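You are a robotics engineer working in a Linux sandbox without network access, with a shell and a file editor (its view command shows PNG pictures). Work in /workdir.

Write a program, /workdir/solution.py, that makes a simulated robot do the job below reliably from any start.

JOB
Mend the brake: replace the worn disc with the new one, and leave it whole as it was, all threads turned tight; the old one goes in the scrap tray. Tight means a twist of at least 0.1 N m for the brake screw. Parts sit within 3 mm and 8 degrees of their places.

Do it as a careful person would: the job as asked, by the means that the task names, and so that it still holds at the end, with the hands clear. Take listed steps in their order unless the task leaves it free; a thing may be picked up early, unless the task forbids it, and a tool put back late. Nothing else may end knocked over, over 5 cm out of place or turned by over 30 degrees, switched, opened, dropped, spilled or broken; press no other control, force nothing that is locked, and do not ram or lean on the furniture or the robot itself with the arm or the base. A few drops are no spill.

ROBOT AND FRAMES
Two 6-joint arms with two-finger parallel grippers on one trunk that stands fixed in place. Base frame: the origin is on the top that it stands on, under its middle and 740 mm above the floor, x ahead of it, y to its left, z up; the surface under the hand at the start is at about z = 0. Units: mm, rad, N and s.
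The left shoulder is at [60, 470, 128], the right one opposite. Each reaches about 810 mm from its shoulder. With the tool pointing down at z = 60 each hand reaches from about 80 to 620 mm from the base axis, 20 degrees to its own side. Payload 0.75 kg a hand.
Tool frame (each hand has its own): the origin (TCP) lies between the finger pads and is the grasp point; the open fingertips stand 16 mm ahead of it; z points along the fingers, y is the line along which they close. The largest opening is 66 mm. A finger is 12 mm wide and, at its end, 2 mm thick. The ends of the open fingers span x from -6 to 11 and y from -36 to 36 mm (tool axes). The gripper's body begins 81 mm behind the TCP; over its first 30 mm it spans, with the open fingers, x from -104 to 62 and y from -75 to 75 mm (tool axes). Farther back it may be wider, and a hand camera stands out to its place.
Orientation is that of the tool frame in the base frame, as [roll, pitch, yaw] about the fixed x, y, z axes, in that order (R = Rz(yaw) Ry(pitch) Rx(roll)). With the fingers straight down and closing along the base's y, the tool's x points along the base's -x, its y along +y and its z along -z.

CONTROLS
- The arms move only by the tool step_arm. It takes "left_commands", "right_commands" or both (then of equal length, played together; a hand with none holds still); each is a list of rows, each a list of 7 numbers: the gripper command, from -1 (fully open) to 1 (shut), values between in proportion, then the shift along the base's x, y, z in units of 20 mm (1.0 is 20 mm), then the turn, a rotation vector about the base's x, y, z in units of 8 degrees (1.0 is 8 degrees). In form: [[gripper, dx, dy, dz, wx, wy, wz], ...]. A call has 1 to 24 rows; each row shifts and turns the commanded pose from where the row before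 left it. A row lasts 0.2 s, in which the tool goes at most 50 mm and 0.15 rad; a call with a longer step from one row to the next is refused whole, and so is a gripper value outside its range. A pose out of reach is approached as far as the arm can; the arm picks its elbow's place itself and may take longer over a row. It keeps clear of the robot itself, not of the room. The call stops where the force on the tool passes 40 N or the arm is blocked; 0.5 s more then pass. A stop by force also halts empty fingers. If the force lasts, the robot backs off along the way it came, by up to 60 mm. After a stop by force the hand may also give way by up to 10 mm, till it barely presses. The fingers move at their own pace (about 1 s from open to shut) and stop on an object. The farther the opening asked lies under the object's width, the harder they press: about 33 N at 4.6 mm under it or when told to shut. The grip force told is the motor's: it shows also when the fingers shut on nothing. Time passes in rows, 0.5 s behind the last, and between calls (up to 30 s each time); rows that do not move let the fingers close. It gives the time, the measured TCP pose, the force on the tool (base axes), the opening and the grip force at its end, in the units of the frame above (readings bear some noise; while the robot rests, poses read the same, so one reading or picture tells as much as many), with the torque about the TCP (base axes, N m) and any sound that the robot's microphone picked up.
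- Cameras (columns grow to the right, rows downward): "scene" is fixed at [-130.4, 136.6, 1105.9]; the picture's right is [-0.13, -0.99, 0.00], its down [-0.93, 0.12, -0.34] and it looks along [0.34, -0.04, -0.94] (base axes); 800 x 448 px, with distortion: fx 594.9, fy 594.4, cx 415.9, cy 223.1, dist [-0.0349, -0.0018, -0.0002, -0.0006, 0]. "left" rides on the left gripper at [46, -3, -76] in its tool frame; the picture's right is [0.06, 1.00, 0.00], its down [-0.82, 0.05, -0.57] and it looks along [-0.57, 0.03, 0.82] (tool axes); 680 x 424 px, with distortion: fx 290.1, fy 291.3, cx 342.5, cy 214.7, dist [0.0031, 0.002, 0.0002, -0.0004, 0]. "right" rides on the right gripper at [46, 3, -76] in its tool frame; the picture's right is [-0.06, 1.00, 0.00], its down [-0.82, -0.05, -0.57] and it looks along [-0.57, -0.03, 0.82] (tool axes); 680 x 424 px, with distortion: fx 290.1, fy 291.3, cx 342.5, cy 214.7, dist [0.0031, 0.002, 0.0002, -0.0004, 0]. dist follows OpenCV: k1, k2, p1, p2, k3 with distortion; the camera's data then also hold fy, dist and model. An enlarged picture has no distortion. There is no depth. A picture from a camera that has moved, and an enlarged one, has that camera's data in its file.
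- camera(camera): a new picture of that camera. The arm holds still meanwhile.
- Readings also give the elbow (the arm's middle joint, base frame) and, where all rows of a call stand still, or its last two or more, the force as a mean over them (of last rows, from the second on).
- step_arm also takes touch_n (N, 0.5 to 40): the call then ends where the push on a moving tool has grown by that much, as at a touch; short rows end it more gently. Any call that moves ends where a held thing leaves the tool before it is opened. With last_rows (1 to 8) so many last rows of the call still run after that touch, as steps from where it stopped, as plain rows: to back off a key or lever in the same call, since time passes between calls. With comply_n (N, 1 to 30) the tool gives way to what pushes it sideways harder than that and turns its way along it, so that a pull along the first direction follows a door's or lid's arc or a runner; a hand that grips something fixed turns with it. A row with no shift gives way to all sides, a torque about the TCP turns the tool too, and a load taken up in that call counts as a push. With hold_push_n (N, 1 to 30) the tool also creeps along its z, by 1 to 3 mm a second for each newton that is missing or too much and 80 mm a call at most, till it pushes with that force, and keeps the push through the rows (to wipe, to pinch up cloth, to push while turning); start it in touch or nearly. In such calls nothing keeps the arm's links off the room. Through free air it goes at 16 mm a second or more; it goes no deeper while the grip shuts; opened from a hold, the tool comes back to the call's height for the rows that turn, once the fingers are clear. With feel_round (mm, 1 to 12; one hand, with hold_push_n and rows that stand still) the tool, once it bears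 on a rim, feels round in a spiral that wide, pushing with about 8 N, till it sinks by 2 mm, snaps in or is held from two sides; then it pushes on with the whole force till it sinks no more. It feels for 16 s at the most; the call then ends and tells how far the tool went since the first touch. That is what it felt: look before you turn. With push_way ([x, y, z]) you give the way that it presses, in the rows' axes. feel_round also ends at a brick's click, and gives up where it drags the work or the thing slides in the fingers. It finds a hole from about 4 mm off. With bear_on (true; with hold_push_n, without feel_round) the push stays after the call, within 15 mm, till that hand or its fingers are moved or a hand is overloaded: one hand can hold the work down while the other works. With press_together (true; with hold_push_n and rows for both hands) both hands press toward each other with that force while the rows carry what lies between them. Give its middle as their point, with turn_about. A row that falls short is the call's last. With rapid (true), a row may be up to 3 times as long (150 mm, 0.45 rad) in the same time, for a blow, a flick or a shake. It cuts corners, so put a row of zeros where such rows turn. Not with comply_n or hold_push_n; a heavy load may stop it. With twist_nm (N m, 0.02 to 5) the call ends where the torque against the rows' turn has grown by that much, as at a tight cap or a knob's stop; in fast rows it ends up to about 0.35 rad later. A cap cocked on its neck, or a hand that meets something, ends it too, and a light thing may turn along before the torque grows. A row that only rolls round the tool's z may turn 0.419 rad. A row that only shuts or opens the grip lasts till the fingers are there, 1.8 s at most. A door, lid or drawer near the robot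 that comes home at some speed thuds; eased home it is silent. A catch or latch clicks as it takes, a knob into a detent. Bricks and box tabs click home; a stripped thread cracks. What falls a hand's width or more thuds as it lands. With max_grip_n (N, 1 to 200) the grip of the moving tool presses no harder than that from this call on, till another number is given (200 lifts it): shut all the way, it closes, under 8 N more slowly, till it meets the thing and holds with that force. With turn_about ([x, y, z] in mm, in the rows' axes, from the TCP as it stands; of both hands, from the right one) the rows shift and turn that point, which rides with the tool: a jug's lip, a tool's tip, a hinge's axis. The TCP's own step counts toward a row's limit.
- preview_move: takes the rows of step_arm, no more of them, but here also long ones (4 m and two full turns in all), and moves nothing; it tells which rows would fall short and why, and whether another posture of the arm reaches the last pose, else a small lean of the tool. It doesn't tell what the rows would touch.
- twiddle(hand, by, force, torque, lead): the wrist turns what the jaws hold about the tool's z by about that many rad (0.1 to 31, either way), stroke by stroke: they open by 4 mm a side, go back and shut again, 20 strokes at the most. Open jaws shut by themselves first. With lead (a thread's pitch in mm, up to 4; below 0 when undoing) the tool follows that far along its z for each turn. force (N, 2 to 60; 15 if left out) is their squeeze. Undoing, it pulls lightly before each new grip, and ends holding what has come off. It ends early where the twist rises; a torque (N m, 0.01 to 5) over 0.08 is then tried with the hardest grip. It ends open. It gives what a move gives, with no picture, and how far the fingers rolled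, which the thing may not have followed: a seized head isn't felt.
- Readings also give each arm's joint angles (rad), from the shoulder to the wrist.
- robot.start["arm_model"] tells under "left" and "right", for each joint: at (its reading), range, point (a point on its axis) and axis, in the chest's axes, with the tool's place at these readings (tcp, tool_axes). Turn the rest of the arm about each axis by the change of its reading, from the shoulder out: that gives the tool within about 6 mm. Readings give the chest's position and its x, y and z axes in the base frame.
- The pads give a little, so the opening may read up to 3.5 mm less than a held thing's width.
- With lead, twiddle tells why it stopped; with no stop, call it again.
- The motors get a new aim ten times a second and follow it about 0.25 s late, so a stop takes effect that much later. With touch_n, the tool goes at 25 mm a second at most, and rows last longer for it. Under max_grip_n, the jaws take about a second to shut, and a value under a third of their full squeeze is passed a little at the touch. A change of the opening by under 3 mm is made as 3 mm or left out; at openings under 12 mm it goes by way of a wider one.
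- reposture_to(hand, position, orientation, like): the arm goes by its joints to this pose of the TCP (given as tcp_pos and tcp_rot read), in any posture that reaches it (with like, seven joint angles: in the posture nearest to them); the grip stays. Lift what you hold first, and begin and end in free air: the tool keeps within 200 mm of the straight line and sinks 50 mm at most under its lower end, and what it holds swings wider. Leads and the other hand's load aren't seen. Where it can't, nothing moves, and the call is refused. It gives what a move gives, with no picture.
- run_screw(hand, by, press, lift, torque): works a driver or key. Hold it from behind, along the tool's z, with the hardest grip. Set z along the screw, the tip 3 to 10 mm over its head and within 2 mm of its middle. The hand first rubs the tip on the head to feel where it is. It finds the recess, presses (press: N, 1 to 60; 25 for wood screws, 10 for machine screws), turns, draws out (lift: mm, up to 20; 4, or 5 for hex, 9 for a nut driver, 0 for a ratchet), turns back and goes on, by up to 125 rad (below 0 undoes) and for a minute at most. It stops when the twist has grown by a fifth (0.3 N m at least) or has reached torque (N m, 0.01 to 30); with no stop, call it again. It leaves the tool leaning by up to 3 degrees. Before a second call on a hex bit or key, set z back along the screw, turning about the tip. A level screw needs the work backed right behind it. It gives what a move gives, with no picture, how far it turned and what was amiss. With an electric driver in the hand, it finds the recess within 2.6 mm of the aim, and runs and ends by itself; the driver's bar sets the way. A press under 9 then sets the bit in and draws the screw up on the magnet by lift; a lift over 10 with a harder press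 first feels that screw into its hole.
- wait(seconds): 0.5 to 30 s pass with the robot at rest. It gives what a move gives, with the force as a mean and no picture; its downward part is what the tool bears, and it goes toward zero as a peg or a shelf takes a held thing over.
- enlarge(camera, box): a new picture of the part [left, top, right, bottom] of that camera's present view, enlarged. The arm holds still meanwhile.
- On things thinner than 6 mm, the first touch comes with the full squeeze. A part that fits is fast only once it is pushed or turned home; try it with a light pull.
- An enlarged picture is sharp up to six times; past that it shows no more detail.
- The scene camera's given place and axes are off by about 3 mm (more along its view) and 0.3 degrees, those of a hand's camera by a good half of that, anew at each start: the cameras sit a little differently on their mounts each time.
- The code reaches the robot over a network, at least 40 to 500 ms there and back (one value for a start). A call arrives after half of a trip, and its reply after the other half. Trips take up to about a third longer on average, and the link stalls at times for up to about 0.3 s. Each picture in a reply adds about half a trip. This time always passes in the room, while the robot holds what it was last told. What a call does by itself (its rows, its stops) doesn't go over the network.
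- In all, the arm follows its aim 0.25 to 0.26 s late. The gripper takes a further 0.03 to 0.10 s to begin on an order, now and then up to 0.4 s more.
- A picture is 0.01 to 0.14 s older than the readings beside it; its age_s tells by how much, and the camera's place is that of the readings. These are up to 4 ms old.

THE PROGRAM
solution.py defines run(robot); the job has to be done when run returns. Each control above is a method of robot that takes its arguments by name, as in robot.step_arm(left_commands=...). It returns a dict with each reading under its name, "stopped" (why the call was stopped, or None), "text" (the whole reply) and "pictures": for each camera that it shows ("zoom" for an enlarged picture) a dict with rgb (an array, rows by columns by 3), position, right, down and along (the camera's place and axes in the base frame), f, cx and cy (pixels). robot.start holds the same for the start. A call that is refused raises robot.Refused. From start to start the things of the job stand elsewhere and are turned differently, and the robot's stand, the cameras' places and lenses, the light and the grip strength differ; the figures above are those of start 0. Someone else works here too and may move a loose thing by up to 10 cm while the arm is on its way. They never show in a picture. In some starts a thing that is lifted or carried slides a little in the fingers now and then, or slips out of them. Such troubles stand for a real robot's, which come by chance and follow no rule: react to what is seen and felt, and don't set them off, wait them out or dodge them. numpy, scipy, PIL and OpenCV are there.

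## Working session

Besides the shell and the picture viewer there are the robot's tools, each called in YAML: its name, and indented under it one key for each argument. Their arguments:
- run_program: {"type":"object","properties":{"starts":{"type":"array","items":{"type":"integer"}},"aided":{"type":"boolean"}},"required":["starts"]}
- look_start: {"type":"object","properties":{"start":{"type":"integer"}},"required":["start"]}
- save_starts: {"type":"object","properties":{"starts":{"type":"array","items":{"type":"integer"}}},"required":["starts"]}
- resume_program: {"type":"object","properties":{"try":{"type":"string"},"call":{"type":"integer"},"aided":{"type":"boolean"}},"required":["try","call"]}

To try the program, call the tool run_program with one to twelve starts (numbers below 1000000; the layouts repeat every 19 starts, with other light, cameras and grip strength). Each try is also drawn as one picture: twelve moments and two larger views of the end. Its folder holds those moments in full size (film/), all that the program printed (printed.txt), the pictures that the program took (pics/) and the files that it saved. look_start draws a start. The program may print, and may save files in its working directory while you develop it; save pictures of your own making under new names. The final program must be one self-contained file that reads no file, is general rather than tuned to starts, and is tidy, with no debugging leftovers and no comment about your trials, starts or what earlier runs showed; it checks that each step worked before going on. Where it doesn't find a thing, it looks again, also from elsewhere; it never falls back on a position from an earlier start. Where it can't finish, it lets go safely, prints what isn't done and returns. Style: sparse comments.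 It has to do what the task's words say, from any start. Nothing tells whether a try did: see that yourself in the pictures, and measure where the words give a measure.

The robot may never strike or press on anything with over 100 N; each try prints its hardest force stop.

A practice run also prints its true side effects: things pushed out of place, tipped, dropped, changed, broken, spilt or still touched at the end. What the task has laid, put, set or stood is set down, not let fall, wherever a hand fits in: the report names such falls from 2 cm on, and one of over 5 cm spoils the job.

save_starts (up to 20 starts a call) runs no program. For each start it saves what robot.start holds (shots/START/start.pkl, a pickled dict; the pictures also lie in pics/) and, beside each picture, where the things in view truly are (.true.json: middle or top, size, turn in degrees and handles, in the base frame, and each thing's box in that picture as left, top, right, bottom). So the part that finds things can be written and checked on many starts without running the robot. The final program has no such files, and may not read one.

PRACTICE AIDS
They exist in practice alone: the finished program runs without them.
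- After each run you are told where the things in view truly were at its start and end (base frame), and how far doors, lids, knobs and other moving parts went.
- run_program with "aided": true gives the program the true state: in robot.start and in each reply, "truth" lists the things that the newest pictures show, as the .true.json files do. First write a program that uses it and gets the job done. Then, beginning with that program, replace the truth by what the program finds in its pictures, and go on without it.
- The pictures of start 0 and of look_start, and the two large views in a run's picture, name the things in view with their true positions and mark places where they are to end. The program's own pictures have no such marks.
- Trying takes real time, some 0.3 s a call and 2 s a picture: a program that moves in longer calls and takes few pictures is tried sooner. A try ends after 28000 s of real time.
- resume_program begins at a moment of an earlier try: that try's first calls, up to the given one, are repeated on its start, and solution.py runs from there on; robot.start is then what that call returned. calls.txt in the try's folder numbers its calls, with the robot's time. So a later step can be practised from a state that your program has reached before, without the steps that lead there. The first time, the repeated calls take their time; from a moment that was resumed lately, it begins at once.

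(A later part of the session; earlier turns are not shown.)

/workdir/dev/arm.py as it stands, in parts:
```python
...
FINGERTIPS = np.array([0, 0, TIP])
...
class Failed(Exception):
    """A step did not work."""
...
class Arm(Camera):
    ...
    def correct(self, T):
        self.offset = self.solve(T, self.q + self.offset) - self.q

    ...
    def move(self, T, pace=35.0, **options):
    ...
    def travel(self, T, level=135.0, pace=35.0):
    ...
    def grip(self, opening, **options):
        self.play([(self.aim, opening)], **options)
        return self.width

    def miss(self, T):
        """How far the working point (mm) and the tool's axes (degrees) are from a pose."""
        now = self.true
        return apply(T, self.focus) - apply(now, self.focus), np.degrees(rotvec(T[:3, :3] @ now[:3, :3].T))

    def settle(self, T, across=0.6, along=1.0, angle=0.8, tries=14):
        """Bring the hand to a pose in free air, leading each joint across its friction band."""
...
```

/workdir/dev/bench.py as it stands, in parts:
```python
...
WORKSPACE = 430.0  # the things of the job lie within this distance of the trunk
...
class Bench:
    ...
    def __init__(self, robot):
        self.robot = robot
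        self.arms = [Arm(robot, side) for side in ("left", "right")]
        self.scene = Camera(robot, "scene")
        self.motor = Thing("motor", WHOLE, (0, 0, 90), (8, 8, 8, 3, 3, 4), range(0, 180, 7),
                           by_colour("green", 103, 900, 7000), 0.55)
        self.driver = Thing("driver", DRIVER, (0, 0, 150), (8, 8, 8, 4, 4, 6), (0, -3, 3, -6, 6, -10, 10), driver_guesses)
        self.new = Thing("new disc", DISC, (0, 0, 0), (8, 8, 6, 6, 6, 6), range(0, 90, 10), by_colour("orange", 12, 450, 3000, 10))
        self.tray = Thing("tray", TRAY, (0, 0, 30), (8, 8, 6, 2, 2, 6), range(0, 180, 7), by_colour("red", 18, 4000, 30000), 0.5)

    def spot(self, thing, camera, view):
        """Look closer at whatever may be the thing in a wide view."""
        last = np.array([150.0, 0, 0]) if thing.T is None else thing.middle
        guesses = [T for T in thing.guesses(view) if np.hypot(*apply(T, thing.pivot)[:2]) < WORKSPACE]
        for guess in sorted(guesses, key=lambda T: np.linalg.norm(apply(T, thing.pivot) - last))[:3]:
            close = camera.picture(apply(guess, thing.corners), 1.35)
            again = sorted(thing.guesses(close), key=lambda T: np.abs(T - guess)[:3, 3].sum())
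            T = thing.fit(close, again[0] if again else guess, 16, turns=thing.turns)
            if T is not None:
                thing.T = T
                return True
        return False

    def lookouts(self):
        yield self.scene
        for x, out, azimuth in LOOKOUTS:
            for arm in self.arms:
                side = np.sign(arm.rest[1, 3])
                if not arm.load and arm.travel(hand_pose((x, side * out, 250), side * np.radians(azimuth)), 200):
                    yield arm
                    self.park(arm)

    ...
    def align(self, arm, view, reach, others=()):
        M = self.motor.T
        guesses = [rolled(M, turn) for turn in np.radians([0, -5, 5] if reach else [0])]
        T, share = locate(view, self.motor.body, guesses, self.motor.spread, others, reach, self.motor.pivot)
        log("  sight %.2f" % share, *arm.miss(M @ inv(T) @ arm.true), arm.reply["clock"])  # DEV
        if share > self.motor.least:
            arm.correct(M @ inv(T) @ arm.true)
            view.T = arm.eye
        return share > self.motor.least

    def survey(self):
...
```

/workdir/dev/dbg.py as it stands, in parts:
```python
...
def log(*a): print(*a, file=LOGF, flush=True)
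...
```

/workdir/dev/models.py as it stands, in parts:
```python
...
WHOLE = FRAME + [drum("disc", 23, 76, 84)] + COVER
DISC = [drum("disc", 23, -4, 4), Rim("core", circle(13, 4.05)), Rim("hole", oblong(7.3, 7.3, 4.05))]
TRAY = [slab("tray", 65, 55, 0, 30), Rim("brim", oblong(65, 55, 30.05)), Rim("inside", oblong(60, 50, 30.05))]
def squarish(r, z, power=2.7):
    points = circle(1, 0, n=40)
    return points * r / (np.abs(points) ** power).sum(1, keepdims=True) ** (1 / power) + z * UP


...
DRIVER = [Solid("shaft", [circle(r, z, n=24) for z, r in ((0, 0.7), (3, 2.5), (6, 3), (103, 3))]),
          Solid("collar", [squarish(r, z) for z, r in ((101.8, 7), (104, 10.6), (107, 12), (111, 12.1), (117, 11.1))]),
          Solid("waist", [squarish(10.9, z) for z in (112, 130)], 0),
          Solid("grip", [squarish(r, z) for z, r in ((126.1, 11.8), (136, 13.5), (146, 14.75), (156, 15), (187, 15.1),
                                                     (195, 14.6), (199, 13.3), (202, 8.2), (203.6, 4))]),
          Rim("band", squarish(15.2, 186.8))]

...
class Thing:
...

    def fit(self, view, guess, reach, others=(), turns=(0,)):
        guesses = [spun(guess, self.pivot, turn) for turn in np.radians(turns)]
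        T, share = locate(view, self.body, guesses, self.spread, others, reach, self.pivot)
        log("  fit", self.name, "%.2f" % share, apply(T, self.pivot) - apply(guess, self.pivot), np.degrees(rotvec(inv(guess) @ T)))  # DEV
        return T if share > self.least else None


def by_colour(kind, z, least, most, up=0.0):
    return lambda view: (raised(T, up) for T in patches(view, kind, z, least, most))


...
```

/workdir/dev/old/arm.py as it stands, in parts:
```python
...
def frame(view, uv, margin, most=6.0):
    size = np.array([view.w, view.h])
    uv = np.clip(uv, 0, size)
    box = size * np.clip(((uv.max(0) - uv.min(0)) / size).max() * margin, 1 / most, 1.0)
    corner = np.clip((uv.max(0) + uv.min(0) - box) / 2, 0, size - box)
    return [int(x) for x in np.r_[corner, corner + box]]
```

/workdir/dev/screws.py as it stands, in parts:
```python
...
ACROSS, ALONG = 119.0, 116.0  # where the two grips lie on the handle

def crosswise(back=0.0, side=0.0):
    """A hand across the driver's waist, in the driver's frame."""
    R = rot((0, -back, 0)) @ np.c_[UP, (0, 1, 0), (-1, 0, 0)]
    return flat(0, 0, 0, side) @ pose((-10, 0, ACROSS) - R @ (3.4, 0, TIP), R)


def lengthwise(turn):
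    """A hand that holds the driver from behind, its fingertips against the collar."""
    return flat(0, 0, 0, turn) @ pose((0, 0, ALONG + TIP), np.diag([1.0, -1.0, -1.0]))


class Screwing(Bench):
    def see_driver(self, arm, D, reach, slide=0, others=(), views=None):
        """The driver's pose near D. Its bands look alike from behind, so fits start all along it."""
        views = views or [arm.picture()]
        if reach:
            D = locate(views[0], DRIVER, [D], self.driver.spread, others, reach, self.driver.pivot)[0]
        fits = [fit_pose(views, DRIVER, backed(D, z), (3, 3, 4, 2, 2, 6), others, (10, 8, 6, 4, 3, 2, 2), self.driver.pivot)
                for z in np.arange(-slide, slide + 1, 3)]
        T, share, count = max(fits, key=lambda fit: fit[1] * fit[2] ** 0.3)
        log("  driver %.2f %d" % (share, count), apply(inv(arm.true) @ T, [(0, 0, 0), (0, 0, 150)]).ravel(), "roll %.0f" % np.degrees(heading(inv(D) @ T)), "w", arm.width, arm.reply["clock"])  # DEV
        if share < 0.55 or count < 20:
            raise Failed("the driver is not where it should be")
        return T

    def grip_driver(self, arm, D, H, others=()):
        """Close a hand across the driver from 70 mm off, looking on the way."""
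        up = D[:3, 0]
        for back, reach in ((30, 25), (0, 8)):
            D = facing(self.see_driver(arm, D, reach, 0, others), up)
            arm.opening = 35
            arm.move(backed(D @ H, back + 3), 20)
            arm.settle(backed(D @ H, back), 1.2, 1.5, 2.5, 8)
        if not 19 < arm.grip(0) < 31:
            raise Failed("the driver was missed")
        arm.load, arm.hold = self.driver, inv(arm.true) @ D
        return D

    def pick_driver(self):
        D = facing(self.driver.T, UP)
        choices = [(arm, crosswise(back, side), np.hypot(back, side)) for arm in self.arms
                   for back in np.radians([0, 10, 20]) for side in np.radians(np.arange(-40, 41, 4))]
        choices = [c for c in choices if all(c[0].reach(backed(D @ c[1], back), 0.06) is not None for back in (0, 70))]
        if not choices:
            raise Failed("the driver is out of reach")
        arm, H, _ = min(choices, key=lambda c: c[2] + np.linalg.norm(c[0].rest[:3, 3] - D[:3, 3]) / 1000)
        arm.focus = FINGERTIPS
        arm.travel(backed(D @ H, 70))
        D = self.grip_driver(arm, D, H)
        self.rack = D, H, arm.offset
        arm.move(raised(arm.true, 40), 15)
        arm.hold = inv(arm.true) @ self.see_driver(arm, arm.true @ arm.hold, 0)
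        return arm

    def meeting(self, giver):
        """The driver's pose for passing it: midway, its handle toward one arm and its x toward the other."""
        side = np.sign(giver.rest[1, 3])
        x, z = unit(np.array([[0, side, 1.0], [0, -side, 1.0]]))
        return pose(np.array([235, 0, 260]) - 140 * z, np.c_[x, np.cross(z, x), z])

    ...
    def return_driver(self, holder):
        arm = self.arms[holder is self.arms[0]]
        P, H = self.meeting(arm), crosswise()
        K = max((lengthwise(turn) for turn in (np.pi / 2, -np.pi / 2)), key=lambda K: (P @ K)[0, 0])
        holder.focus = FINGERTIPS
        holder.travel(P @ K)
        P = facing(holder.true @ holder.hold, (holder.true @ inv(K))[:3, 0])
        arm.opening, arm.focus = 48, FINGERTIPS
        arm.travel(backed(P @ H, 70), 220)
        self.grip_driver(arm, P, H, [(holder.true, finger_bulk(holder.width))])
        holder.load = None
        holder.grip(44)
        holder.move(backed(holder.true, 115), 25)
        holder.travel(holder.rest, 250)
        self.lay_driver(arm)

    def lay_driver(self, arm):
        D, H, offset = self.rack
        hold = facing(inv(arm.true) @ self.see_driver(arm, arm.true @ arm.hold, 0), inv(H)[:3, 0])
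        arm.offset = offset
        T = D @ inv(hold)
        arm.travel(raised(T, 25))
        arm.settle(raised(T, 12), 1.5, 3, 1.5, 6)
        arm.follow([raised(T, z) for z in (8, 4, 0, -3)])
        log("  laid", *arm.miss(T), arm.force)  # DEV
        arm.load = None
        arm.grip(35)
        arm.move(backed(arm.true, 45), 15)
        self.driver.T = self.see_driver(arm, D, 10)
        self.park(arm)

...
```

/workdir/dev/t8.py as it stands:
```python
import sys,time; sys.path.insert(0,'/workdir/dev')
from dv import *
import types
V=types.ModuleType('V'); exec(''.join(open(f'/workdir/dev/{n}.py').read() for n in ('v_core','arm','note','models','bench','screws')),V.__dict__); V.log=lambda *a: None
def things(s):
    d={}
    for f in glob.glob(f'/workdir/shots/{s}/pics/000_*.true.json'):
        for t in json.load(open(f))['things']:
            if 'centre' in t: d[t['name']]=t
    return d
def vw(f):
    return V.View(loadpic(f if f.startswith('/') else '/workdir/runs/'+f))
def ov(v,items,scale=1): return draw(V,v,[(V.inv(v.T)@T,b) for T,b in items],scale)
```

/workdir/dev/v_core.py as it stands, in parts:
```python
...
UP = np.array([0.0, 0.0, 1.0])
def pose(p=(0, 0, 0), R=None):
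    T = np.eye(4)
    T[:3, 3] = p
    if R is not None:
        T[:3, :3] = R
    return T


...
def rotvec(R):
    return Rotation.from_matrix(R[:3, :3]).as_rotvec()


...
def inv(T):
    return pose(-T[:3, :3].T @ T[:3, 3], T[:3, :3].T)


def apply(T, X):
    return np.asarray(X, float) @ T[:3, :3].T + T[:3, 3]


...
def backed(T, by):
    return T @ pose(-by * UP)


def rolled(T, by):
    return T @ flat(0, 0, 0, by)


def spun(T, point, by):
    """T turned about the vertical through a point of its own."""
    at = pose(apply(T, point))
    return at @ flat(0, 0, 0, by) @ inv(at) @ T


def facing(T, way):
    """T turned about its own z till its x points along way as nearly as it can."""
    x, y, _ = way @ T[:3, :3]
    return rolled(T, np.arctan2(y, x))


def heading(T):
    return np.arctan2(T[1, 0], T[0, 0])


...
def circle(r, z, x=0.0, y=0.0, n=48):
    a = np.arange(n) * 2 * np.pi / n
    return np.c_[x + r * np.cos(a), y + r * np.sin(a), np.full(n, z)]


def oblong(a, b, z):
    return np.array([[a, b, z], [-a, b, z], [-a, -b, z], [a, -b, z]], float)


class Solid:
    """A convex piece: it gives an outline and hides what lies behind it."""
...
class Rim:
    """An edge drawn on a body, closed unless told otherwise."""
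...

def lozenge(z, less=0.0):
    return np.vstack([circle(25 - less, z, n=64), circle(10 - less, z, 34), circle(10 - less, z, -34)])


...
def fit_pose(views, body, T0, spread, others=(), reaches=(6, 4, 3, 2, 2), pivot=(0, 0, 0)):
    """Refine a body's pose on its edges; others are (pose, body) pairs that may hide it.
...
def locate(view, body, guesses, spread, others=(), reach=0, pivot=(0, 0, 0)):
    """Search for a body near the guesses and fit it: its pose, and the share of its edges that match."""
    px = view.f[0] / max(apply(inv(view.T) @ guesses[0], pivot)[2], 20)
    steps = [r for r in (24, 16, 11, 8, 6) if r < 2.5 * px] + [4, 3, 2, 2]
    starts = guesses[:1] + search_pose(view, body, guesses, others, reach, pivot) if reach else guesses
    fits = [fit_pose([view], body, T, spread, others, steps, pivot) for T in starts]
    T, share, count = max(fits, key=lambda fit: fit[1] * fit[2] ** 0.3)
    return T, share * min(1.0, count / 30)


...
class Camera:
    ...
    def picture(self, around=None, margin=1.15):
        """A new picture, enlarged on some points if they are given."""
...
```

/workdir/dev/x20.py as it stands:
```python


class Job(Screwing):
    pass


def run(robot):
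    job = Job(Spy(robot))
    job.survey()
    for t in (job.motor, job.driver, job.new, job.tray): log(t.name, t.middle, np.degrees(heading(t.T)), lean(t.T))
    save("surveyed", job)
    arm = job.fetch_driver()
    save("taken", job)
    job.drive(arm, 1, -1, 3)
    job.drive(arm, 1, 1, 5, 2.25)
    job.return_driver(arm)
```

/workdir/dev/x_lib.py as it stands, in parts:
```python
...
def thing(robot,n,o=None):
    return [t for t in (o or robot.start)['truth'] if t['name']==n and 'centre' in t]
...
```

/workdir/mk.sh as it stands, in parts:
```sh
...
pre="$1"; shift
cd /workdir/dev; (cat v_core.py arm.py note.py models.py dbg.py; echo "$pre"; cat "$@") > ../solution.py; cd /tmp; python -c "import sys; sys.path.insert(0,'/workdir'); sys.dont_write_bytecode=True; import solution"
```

View /workdir/pics/v.png

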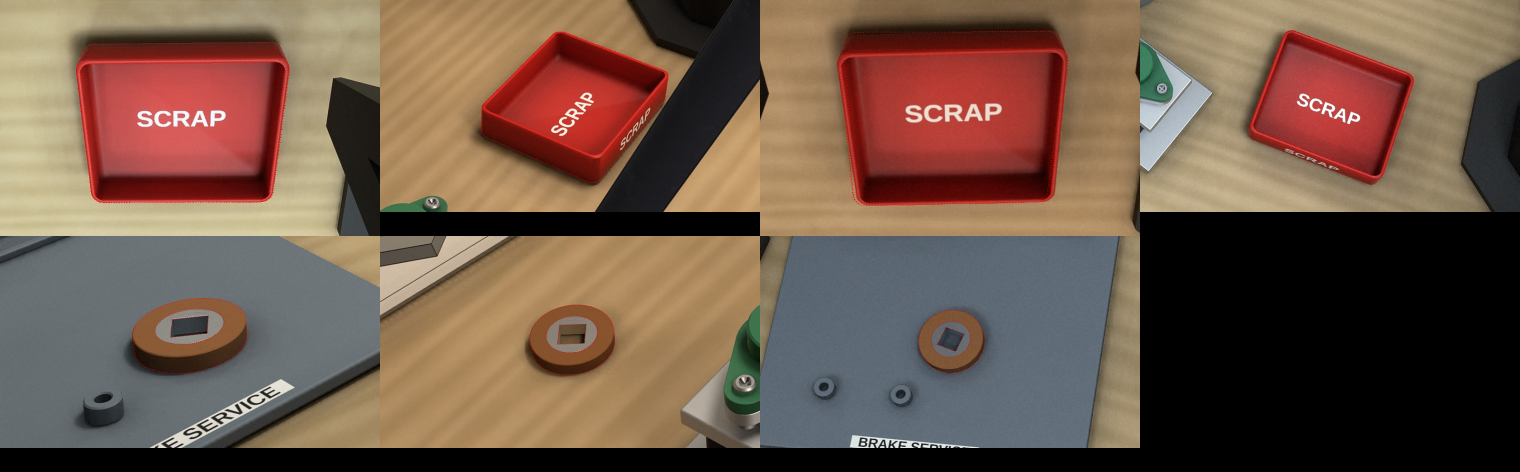

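```bash
cd /workdir/dev; python - <<'E'
s=open('v_core.py').read()
s=s.replace('''    """Search for a body near the guesses and fit it: its pose, and the share of its edges that match."""''','''    """Search for a body near the guesses and fit it."""''')
s=s.replace('''    fits = [fit_pose([view], body, T, spread, others, steps, pivot) for T in starts]
    T, share, count = max(fits, key=lambda fit: fit[1] * fit[2] ** 0.3)
    return T, share * min(1.0, count / 30)
''','''    return best_fit(fit_pose([view], body, T, spread, others, steps, pivot) for T in starts)


def best_fit(fits):
    return max(fits, key=lambda fit: fit[1] * fit[2] ** 0.4)
''')
s=s.replace('''def lozenge(z, less=0.0):''','''def rounded(a, b, r, z):
    return np.vstack([circle(r, z, *corner[:2], n=16)[(4 * k + np.arange(5)) % 16]
                      for k, corner in enumerate(oblong(a - r, b - r, z))])


def lozenge(z, less=0.0):''')
open('v_core.py','w').write(s)
s=open('models.py').read()
s=s.replace('circle(13, 4.05)), Rim("hole", oblong(7.3, 7.3, 4.05))','circle(14, 4.05)), Rim("hole", oblong(7.4, 7.4, 4.05))')
i=s.index('TRAY ='); j=s.index('\n',i)
s=s[:i]+'''TRAY = [Solid("tray", [rounded(62.3, 52.3, 7.5, z) for z in (0, 25.3)]),
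        Rim("brim", rounded(62.3, 52.3, 7.5, 25.35)), Rim("inside", rounded(60.1, 50.1, 5.5, 25.35))]'''+s[j:]
s=s.replace('''Rim("band", squarish(15.2, 186.8))]''','''Rim("band", squarish(11.9, 126)), Rim("band", squarish(15.2, 186.8))]''')
i=s.index('    def fit(self'); j=s.index('def by_colour')
s=s[:i]+'''    def off(self, T, point):
        return np.linalg.norm(apply(T, self.pivot) - point)

    def fit(self, view, guesses, reach, others=(), turns=(0,)):
        """The thing's pose near one of the guesses, or None where the picture doesn't bear it out."""
        T, share, count = best_fit(locate(view, self.body, [spun(guess, self.pivot, turn) for turn in np.radians(turns)],
                                          self.spread, others, reach, self.pivot) for guess in guesses)
        log("  fit", self.name, "%.2f %d" % (share, count), apply(T, self.pivot), apply(T, self.pivot) - apply(guesses[0], self.pivot), np.degrees(rotvec(inv(guesses[0]) @ T)))  # DEV
        return T if share > self.least and count > 20 else None


'''+s[j:]
open('models.py','w').write(s)
s=open('bench.py').read()
i=s.index('        last = np.array'); j=s.index('    def lookouts')
s=s[:i]+'''        last = np.array([150.0, 0, 0]) if thing.T is None else thing.middle
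        guesses = sorted((T for T in thing.guesses(view) if thing.off(T, 0) < WORKSPACE), key=lambda T: thing.off(T, last))
        for _ in range(3):
            if not guesses:
                break
            place = apply(guesses[0], thing.pivot)
            here = [T for T in guesses if thing.off(T, place) < 45]
            guesses = [T for T in guesses if thing.off(T, place) >= 45]
            close = camera.picture(np.vstack([apply(T, thing.corners) for T in here]), 1.3)
            T = thing.fit(close, [T for T in thing.guesses(close) if thing.off(T, place) < 45] or here, 16, turns=thing.turns)
            if T is not None:
                thing.T = T
                return True
        return False

'''+s[j:]
s=s.replace('''        guesses = [rolled(M, turn) for turn in np.radians([0, -5, 5] if reach else [0])]
        T, share = locate(view, self.motor.body, guesses, self.motor.spread, others, reach, self.motor.pivot)
        log("  sight %.2f" % share, *arm.miss(M @ inv(T) @ arm.true), arm.reply["clock"])  # DEV
        if share > self.motor.least:
            arm.correct(M @ inv(T) @ arm.true)
            view.T = arm.eye
        return share > self.motor.least
''','''        T = self.motor.fit(view, [M], reach, others, (0, -4, 4, -8, 8) if reach > 20 else (0,))
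        if T is not None:
            arm.correct(M @ inv(T) @ arm.true)
            view.T = arm.eye
        return T is not None
''')
s=s.replace("(0, -3, 3, -6, 6, -10, 10), driver_guesses)","(0, -3, 3, -6, 6, -10, 10), driver_guesses, 0.5)").replace("TRAY, (0, 0, 30)","TRAY, (0, 0, 25)")
open('bench.py','w').write(s)
s=open('screws.py').read()
s=s.replace('''def crosswise(back=0.0, side=0.0):
    """A hand across the driver's waist, in the driver's frame."""''','''def crosswise(depth, back=0.0, side=0.0):
    """A hand across the driver's waist, its fingertips depth past the axis, in the driver's frame."""''').replace("pose((-10, 0, ACROSS)","pose((-depth, 0, ACROSS)")
s=s.replace('''def lengthwise(''','''def room_beside(side):
    """The opening and depth with which the lower finger of a leaning hand clears the board and its rails."""
    sin, cos = np.sin(abs(side)), np.cos(side)
    opening = 35 - 5 * sin
    outer = opening / 2 + 1.65
    board = (14.5 - outer * sin) / cos
    rail = 11 * cos - 20.5 * sin + (20.5 * cos + 11 * sin - outer) / 0.45
    return opening, min(10.0, board, rail)


def lengthwise(''')
i=s.index('    def see_driver'); j=s.index('        arm.focus = FINGERTIPS\n        arm.travel(backed(D @ H, 70))')
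s=s[:i]+'''    def see_driver(self, arm, D, reach, slide=0, others=(), views=None):
        """The driver's pose near D. Its bands look alike from behind, so fits start all along it."""
        views, pivot = views or [arm.picture()], self.driver.pivot
        if reach:
            guesses = [spun(D, pivot, turn) for turn in np.radians([0, -3, 3, -6, 6] if reach > 15 else [0])]
            D = locate(views[0], DRIVER, guesses, self.driver.spread, others, reach, pivot)[0]
        T, share, count = best_fit(fit_pose(views, DRIVER, backed(D, z), (3, 3, 4, 2, 2, 6), others, (10, 8, 6, 4, 3, 2, 2), pivot)
                                   for z in np.arange(-slide, slide + 1, 3))
        log("  driver %.2f %d" % (share, count), apply(inv(arm.true) @ T, [(0, 0, 0), (0, 0, 150)]).ravel(), "roll %.0f" % np.degrees(heading(inv(D) @ T)), "w", arm.width, arm.reply["clock"])  # DEV
        if share < 0.5 or count < 20:
            raise Failed("the driver is not where it should be")
        return T

    def grip_driver(self, arm, D, H, opening, others=()):
        """Close a hand across the driver from 70 mm off, looking on the way."""
        up = D[:3, 0]
        for back, reach, within in ((30, 25, 1.5), (0, 8, 1.0)):
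            D = facing(self.see_driver(arm, D, reach, 0, others), up)
            arm.opening = opening
            arm.move(backed(D @ H, back + 3), 20)
            arm.settle(backed(D @ H, back), within, within, 2.5, 8)
        if not 19 < arm.grip(0) < 31:
            raise Failed("the driver was missed")
        arm.load, arm.hold = self.driver, inv(arm.true) @ D
        return D

    def pick_driver(self):
        D = facing(self.driver.T, UP)
        choices = [(abs(side) + 1.5 * back + 4 * (0.06 - spare) + np.linalg.norm(arm.rest[:3, 3] - D[:3, 3]) / 1000, arm, back, side)
                   for arm in self.arms for back in np.radians([0, 15, 30]) for side in np.radians(np.arange(-54, 55, 2))
                   for spare in (0.06, 0.01)
                   if all(arm.reach(backed(D @ crosswise(room_beside(side)[1], back, side), by), spare) is not None for by in (0, 70))]
        if not choices:
            raise Failed("the driver is out of reach")
        _, arm, back, side = min(choices, key=lambda c: c[0])
        opening, depth = room_beside(side)
        H = crosswise(depth, back, side)
        log("pick", arm.side, np.degrees([back, side]), opening, depth)  # DEV
'''+s[j:]
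s=s.replace("D = self.grip_driver(arm, D, H)\n        self.rack = D, H, arm.offset","D = self.grip_driver(arm, D, H, opening)\n        self.rack = D, back, side, arm.offset")
s=s.replace("P, H = self.meeting(arm), crosswise()","_, back, side, _ = self.rack\n        P, H = self.meeting(arm), crosswise(room_beside(side)[1], back)")
s=s.replace("self.grip_driver(arm, P, H, [(","self.grip_driver(arm, P, H, 38, [(")
s=s.replace('''        D, H, offset = self.rack
''','''        D, back, side, offset = self.rack
        opening, depth = room_beside(side)
        H = crosswise(depth, back, side)
''').replace("arm.grip(35)","arm.grip(opening)")
open('screws.py','w').write(s)
E
python - <<'E'
import sys; sys.path.insert(0,'/workdir/dev')
from t8 import *
for s in range(0,55,6): print(s,np.array(V.room_beside(np.radians(s))),end=' ')
E
cd ..; ./mk.sh "" bench.py screws.py x20.py
```

```text
0 [35. 10.] 6 [34.48 10.  ] 12 [33.96 10.  ] 18 [33.45  9.28] 24 [32.97  7.8 ] 30 [32.5   6.41] 36 [32.06  5.08] 42 [31.65  3.78] 48 [31.28  2.35] 54 [30.95 -1.63] 
```

run_program:
  starts: [9,18,10]
  aided: true

```text
start 9: the program crashed; ended at 41 s after 23 calls; force stops 0; side effects: none; picture: runs/045_start9/film.png
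truly, at the start (base frame, mm): joint motor middle [171.0, -14.0, 52.0], turned -129.0 degrees; new disc middle [82.0, 196.0, 13.0], turned 149.0 degrees; pressure plate middle [171.0, -14.0, 88.0], turned -129.0 degrees; green magnet housing middle [171.0, -14.0, 102.0], turned -129.0 degrees; brake screw middle [192.0, 13.0, 96.0], turned -129.0 degrees; brake screw middle [149.0, -40.0, 96.0], turned -129.0 degrees; worn disc middle [171.0, -14.0, 80.0], turned -129.0 degrees; scrap tray top [132.0, -247.0, 4.0], turned -94.0 degrees; brake leaflet middle [446.0, -2.0, 133.0], turned -82.0 degrees; scrap tray middle [132.0, -247.0, 15.0], turned -94.0 degrees; cross screwdriver middle [224.0, 246.0, 24.0], turned -85.0 degrees; repair board middle [145.0, 239.0, 9.0], turned -85.0 degrees
truly, at the end (base frame, mm): joint motor middle [171.0, -14.0, 52.0], turned -129.0 degrees; new disc middle [82.0, 196.0, 13.0], turned 149.0 degrees; pressure plate middle [171.0, -14.0, 88.0], turned -129.0 degrees; green magnet housing middle [171.0, -14.0, 102.0], turned -129.0 degrees; brake screw middle [192.0, 13.0, 96.0], turned -129.0 degrees; brake screw middle [149.0, -40.0, 96.0], turned -129.0 degrees; worn disc middle [171.0, -14.0, 80.0], turned -129.0 degrees; scrap tray top [132.0, -247.0, 4.0], turned -94.0 degrees; cross screwdriver middle [224.0, 246.0, 24.0], turned -85.0 degrees; repair board middle [145.0, 239.0, 9.0], turned -85.0 degrees; brake leaflet middle [446.0, -2.0, 133.0], turned -82.0 degrees; scrap tray middle [132.0, -247.0, 15.0], turned -94.0 degrees
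saved surveyed at 20 t 32.1
Traceback (most recent call last):
  File "solution.py", line 1159, in run
    arm = job.fetch_driver()
  File "solution.py", line 1025, in fetch_driver
    giver = self.pick_driver()
  File "solution.py", line 1012, in pick_driver
    D = self.grip_driver(arm, D, H, opening)
  File "solution.py", line 989, in grip_driver
    D = facing(self.see_driver(arm, D, reach, 0, others), up)
               ~~~~~~~~~~~~~~~^^^^^^^^^^^^^^^^^^^^^^^^^^
  File "solution.py", line 982, in see_driver
    raise Failed("the driver is not where it should be")
<run_path>.Failed: the driver is not where it should be

start 18: the program crashed; ended at 224 s after 138 calls; force stops 0; side effects: br driver is still touched; picture: runs/045_start18/film.png
truly, at the start (base frame, mm): joint motor middle [112.0, 29.0, 52.0], turned -92.0 degrees; new disc middle [265.0, 15.0, 4.0], turned -145.0 degrees; pressure plate middle [112.0, 29.0, 88.0], turned -92.0 degrees; green magnet housing middle [112.0, 29.0, 102.0], turned -92.0 degrees; brake screw middle [113.0, 63.0, 96.0], turned -92.0 degrees; brake screw middle [111.0, -5.0, 96.0], turned -92.0 degrees; worn disc middle [112.0, 29.0, 80.0], turned -92.0 degrees; scrap tray top [120.0, -241.0, 4.0], turned -92.0 degrees; brake leaflet middle [450.0, -12.0, 133.0], turned -101.0 degrees; cross screwdriver middle [213.0, 262.0, 24.0], turned -81.0 degrees; scrap tray middle [120.0, -241.0, 15.0], turned -92.0 degrees; repair board middle [134.0, 250.0, 9.0], turned -81.0 degrees
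truly, at the end (base frame, mm): joint motor middle [112.0, 29.0, 52.0], turned -92.0 degrees; new disc middle [265.0, 15.0, 4.0], turned -145.0 degrees; pressure plate middle [112.0, 29.0, 88.0], turned -92.0 degrees; green magnet housing middle [112.0, 29.0, 102.0], turned -92.0 degrees; brake screw middle [113.0, 63.0, 96.0], turned -106.0 degrees; brake screw middle [111.0, -5.0, 96.0], turned -92.0 degrees; worn disc middle [112.0, 29.0, 80.0], turned -92.0 degrees; scrap tray top [120.0, -241.0, 4.0], turned -92.0 degrees; cross screwdriver middle [231.0, 19.0, 244.0], turned 88.0 degrees; brake leaflet middle [450.0, -12.0, 133.0], turned -101.0 degrees; scrap tray middle [120.0, -241.0, 15.0], turned -92.0 degrees; repair board middle [134.0, 250.0, 9.0], turned -81.0 degrees
saved surveyed at 32 t 59.6
saved taken at 74 t 116.1
   !! 208.5 stopped in row 18 (right hand): the torque grew by the amount asked; the commanded pose is now the measured one []
Traceback (most recent call last):
  File "solution.py", line 1163, in run
    job.return_driver(arm)
    ~~~~~~~~~~~~~~~~~^^^^^
  File "solution.py", line 1062, in return_driver
    self.grip_driver(arm, P, H, 38, [(holder.true, finger_bulk(holder.width))])
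    ~~~~~~~~~~~~~~~~^^^^^^^^^^^^^^^^^^^^^^^^^^^^^^^^^^^^^^^^^^^^^^^^^^^^^^^^^^^
  File "solution.py", line 989, in grip_driver
    D = facing(self.see_driver(arm, D, reach, 0, others), up)
               ~~~~~~~~~~~~~~~^^^^^^^^^^^^^^^^^^^^^^^^^^
  File "solution.py", line 982, in see_driver
    raise Failed("the driver is not where it should be")
<run_path>.Failed: the driver is not where it should be

start 10: the program crashed; ended at 46 s after 34 calls; force stops 1, the hardest at 44 N; side effects: br driver is still touched; picture: runs/045_start10/film.png
truly, at the start (base frame, mm): joint motor middle [130.0, 51.0, 52.0], turned 68.0 degrees; new disc middle [60.0, -206.0, 13.0], turned 176.0 degrees; pressure plate middle [130.0, 51.0, 88.0], turned 68.0 degrees; green magnet housing middle [130.0, 51.0, 102.0], turned 68.0 degrees; brake screw middle [117.0, 19.0, 96.0], turned 68.0 degrees; brake screw middle [143.0, 82.0, 96.0], turned 68.0 degrees; scrap tray top [88.0, 235.0, 4.0], turned 85.0 degrees; yellow hose plug middle [176.0, -692.0, 16.0], turned 180.0 degrees; blue hose plug middle [135.0, -692.0, 16.0], turned 180.0 degrees; green hose plug middle [94.0, -692.0, 16.0], turned 180.0 degrees; scrap tray middle [88.0, 235.0, 15.0], turned 85.0 degrees
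truly, at the end (base frame, mm): joint motor middle [130.0, 51.0, 52.0], turned 68.0 degrees; new disc middle [57.0, -204.0, 13.0], turned 175.0 degrees; pressure plate middle [130.0, 51.0, 88.0], turned 68.0 degrees; green magnet housing middle [130.0, 51.0, 102.0], turned 68.0 degrees; brake screw middle [117.0, 19.0, 96.0], turned 68.0 degrees; brake screw middle [143.0, 82.0, 96.0], turned 68.0 degrees; scrap tray top [88.0, 235.0, 4.0], turned 85.0 degrees; cross screwdriver middle [-61.0, -243.0, 24.0], turned 105.0 degrees; repair board middle [23.0, -226.0, 9.0], turned 101.0 degrees; brake leaflet middle [-285.0, -36.0, 133.0], turned 88.0 degrees; scrap tray middle [88.0, 235.0, 15.0], turned 85.0 degrees
saved surveyed at 20 t 27.7
   !! 45.0 stopped in row 1 (right hand): the force on the tool passed its limit at 44 N (the readings are from after the stop); the commanded pose is now the measured one []
Traceback (most recent call last):
  File "solution.py", line 1159, in run
    arm = job.fetch_driver()
  File "solution.py", line 1025, in fetch_driver
    giver = self.pick_driver()
  File "solution.py", line 1012, in pick_driver
    D = self.grip_driver(arm, D, H, opening)
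  File "solution.py", line 994, in grip_driver
    raise Failed("the driver was missed")
<run_path>.Failed: the driver was missed
```

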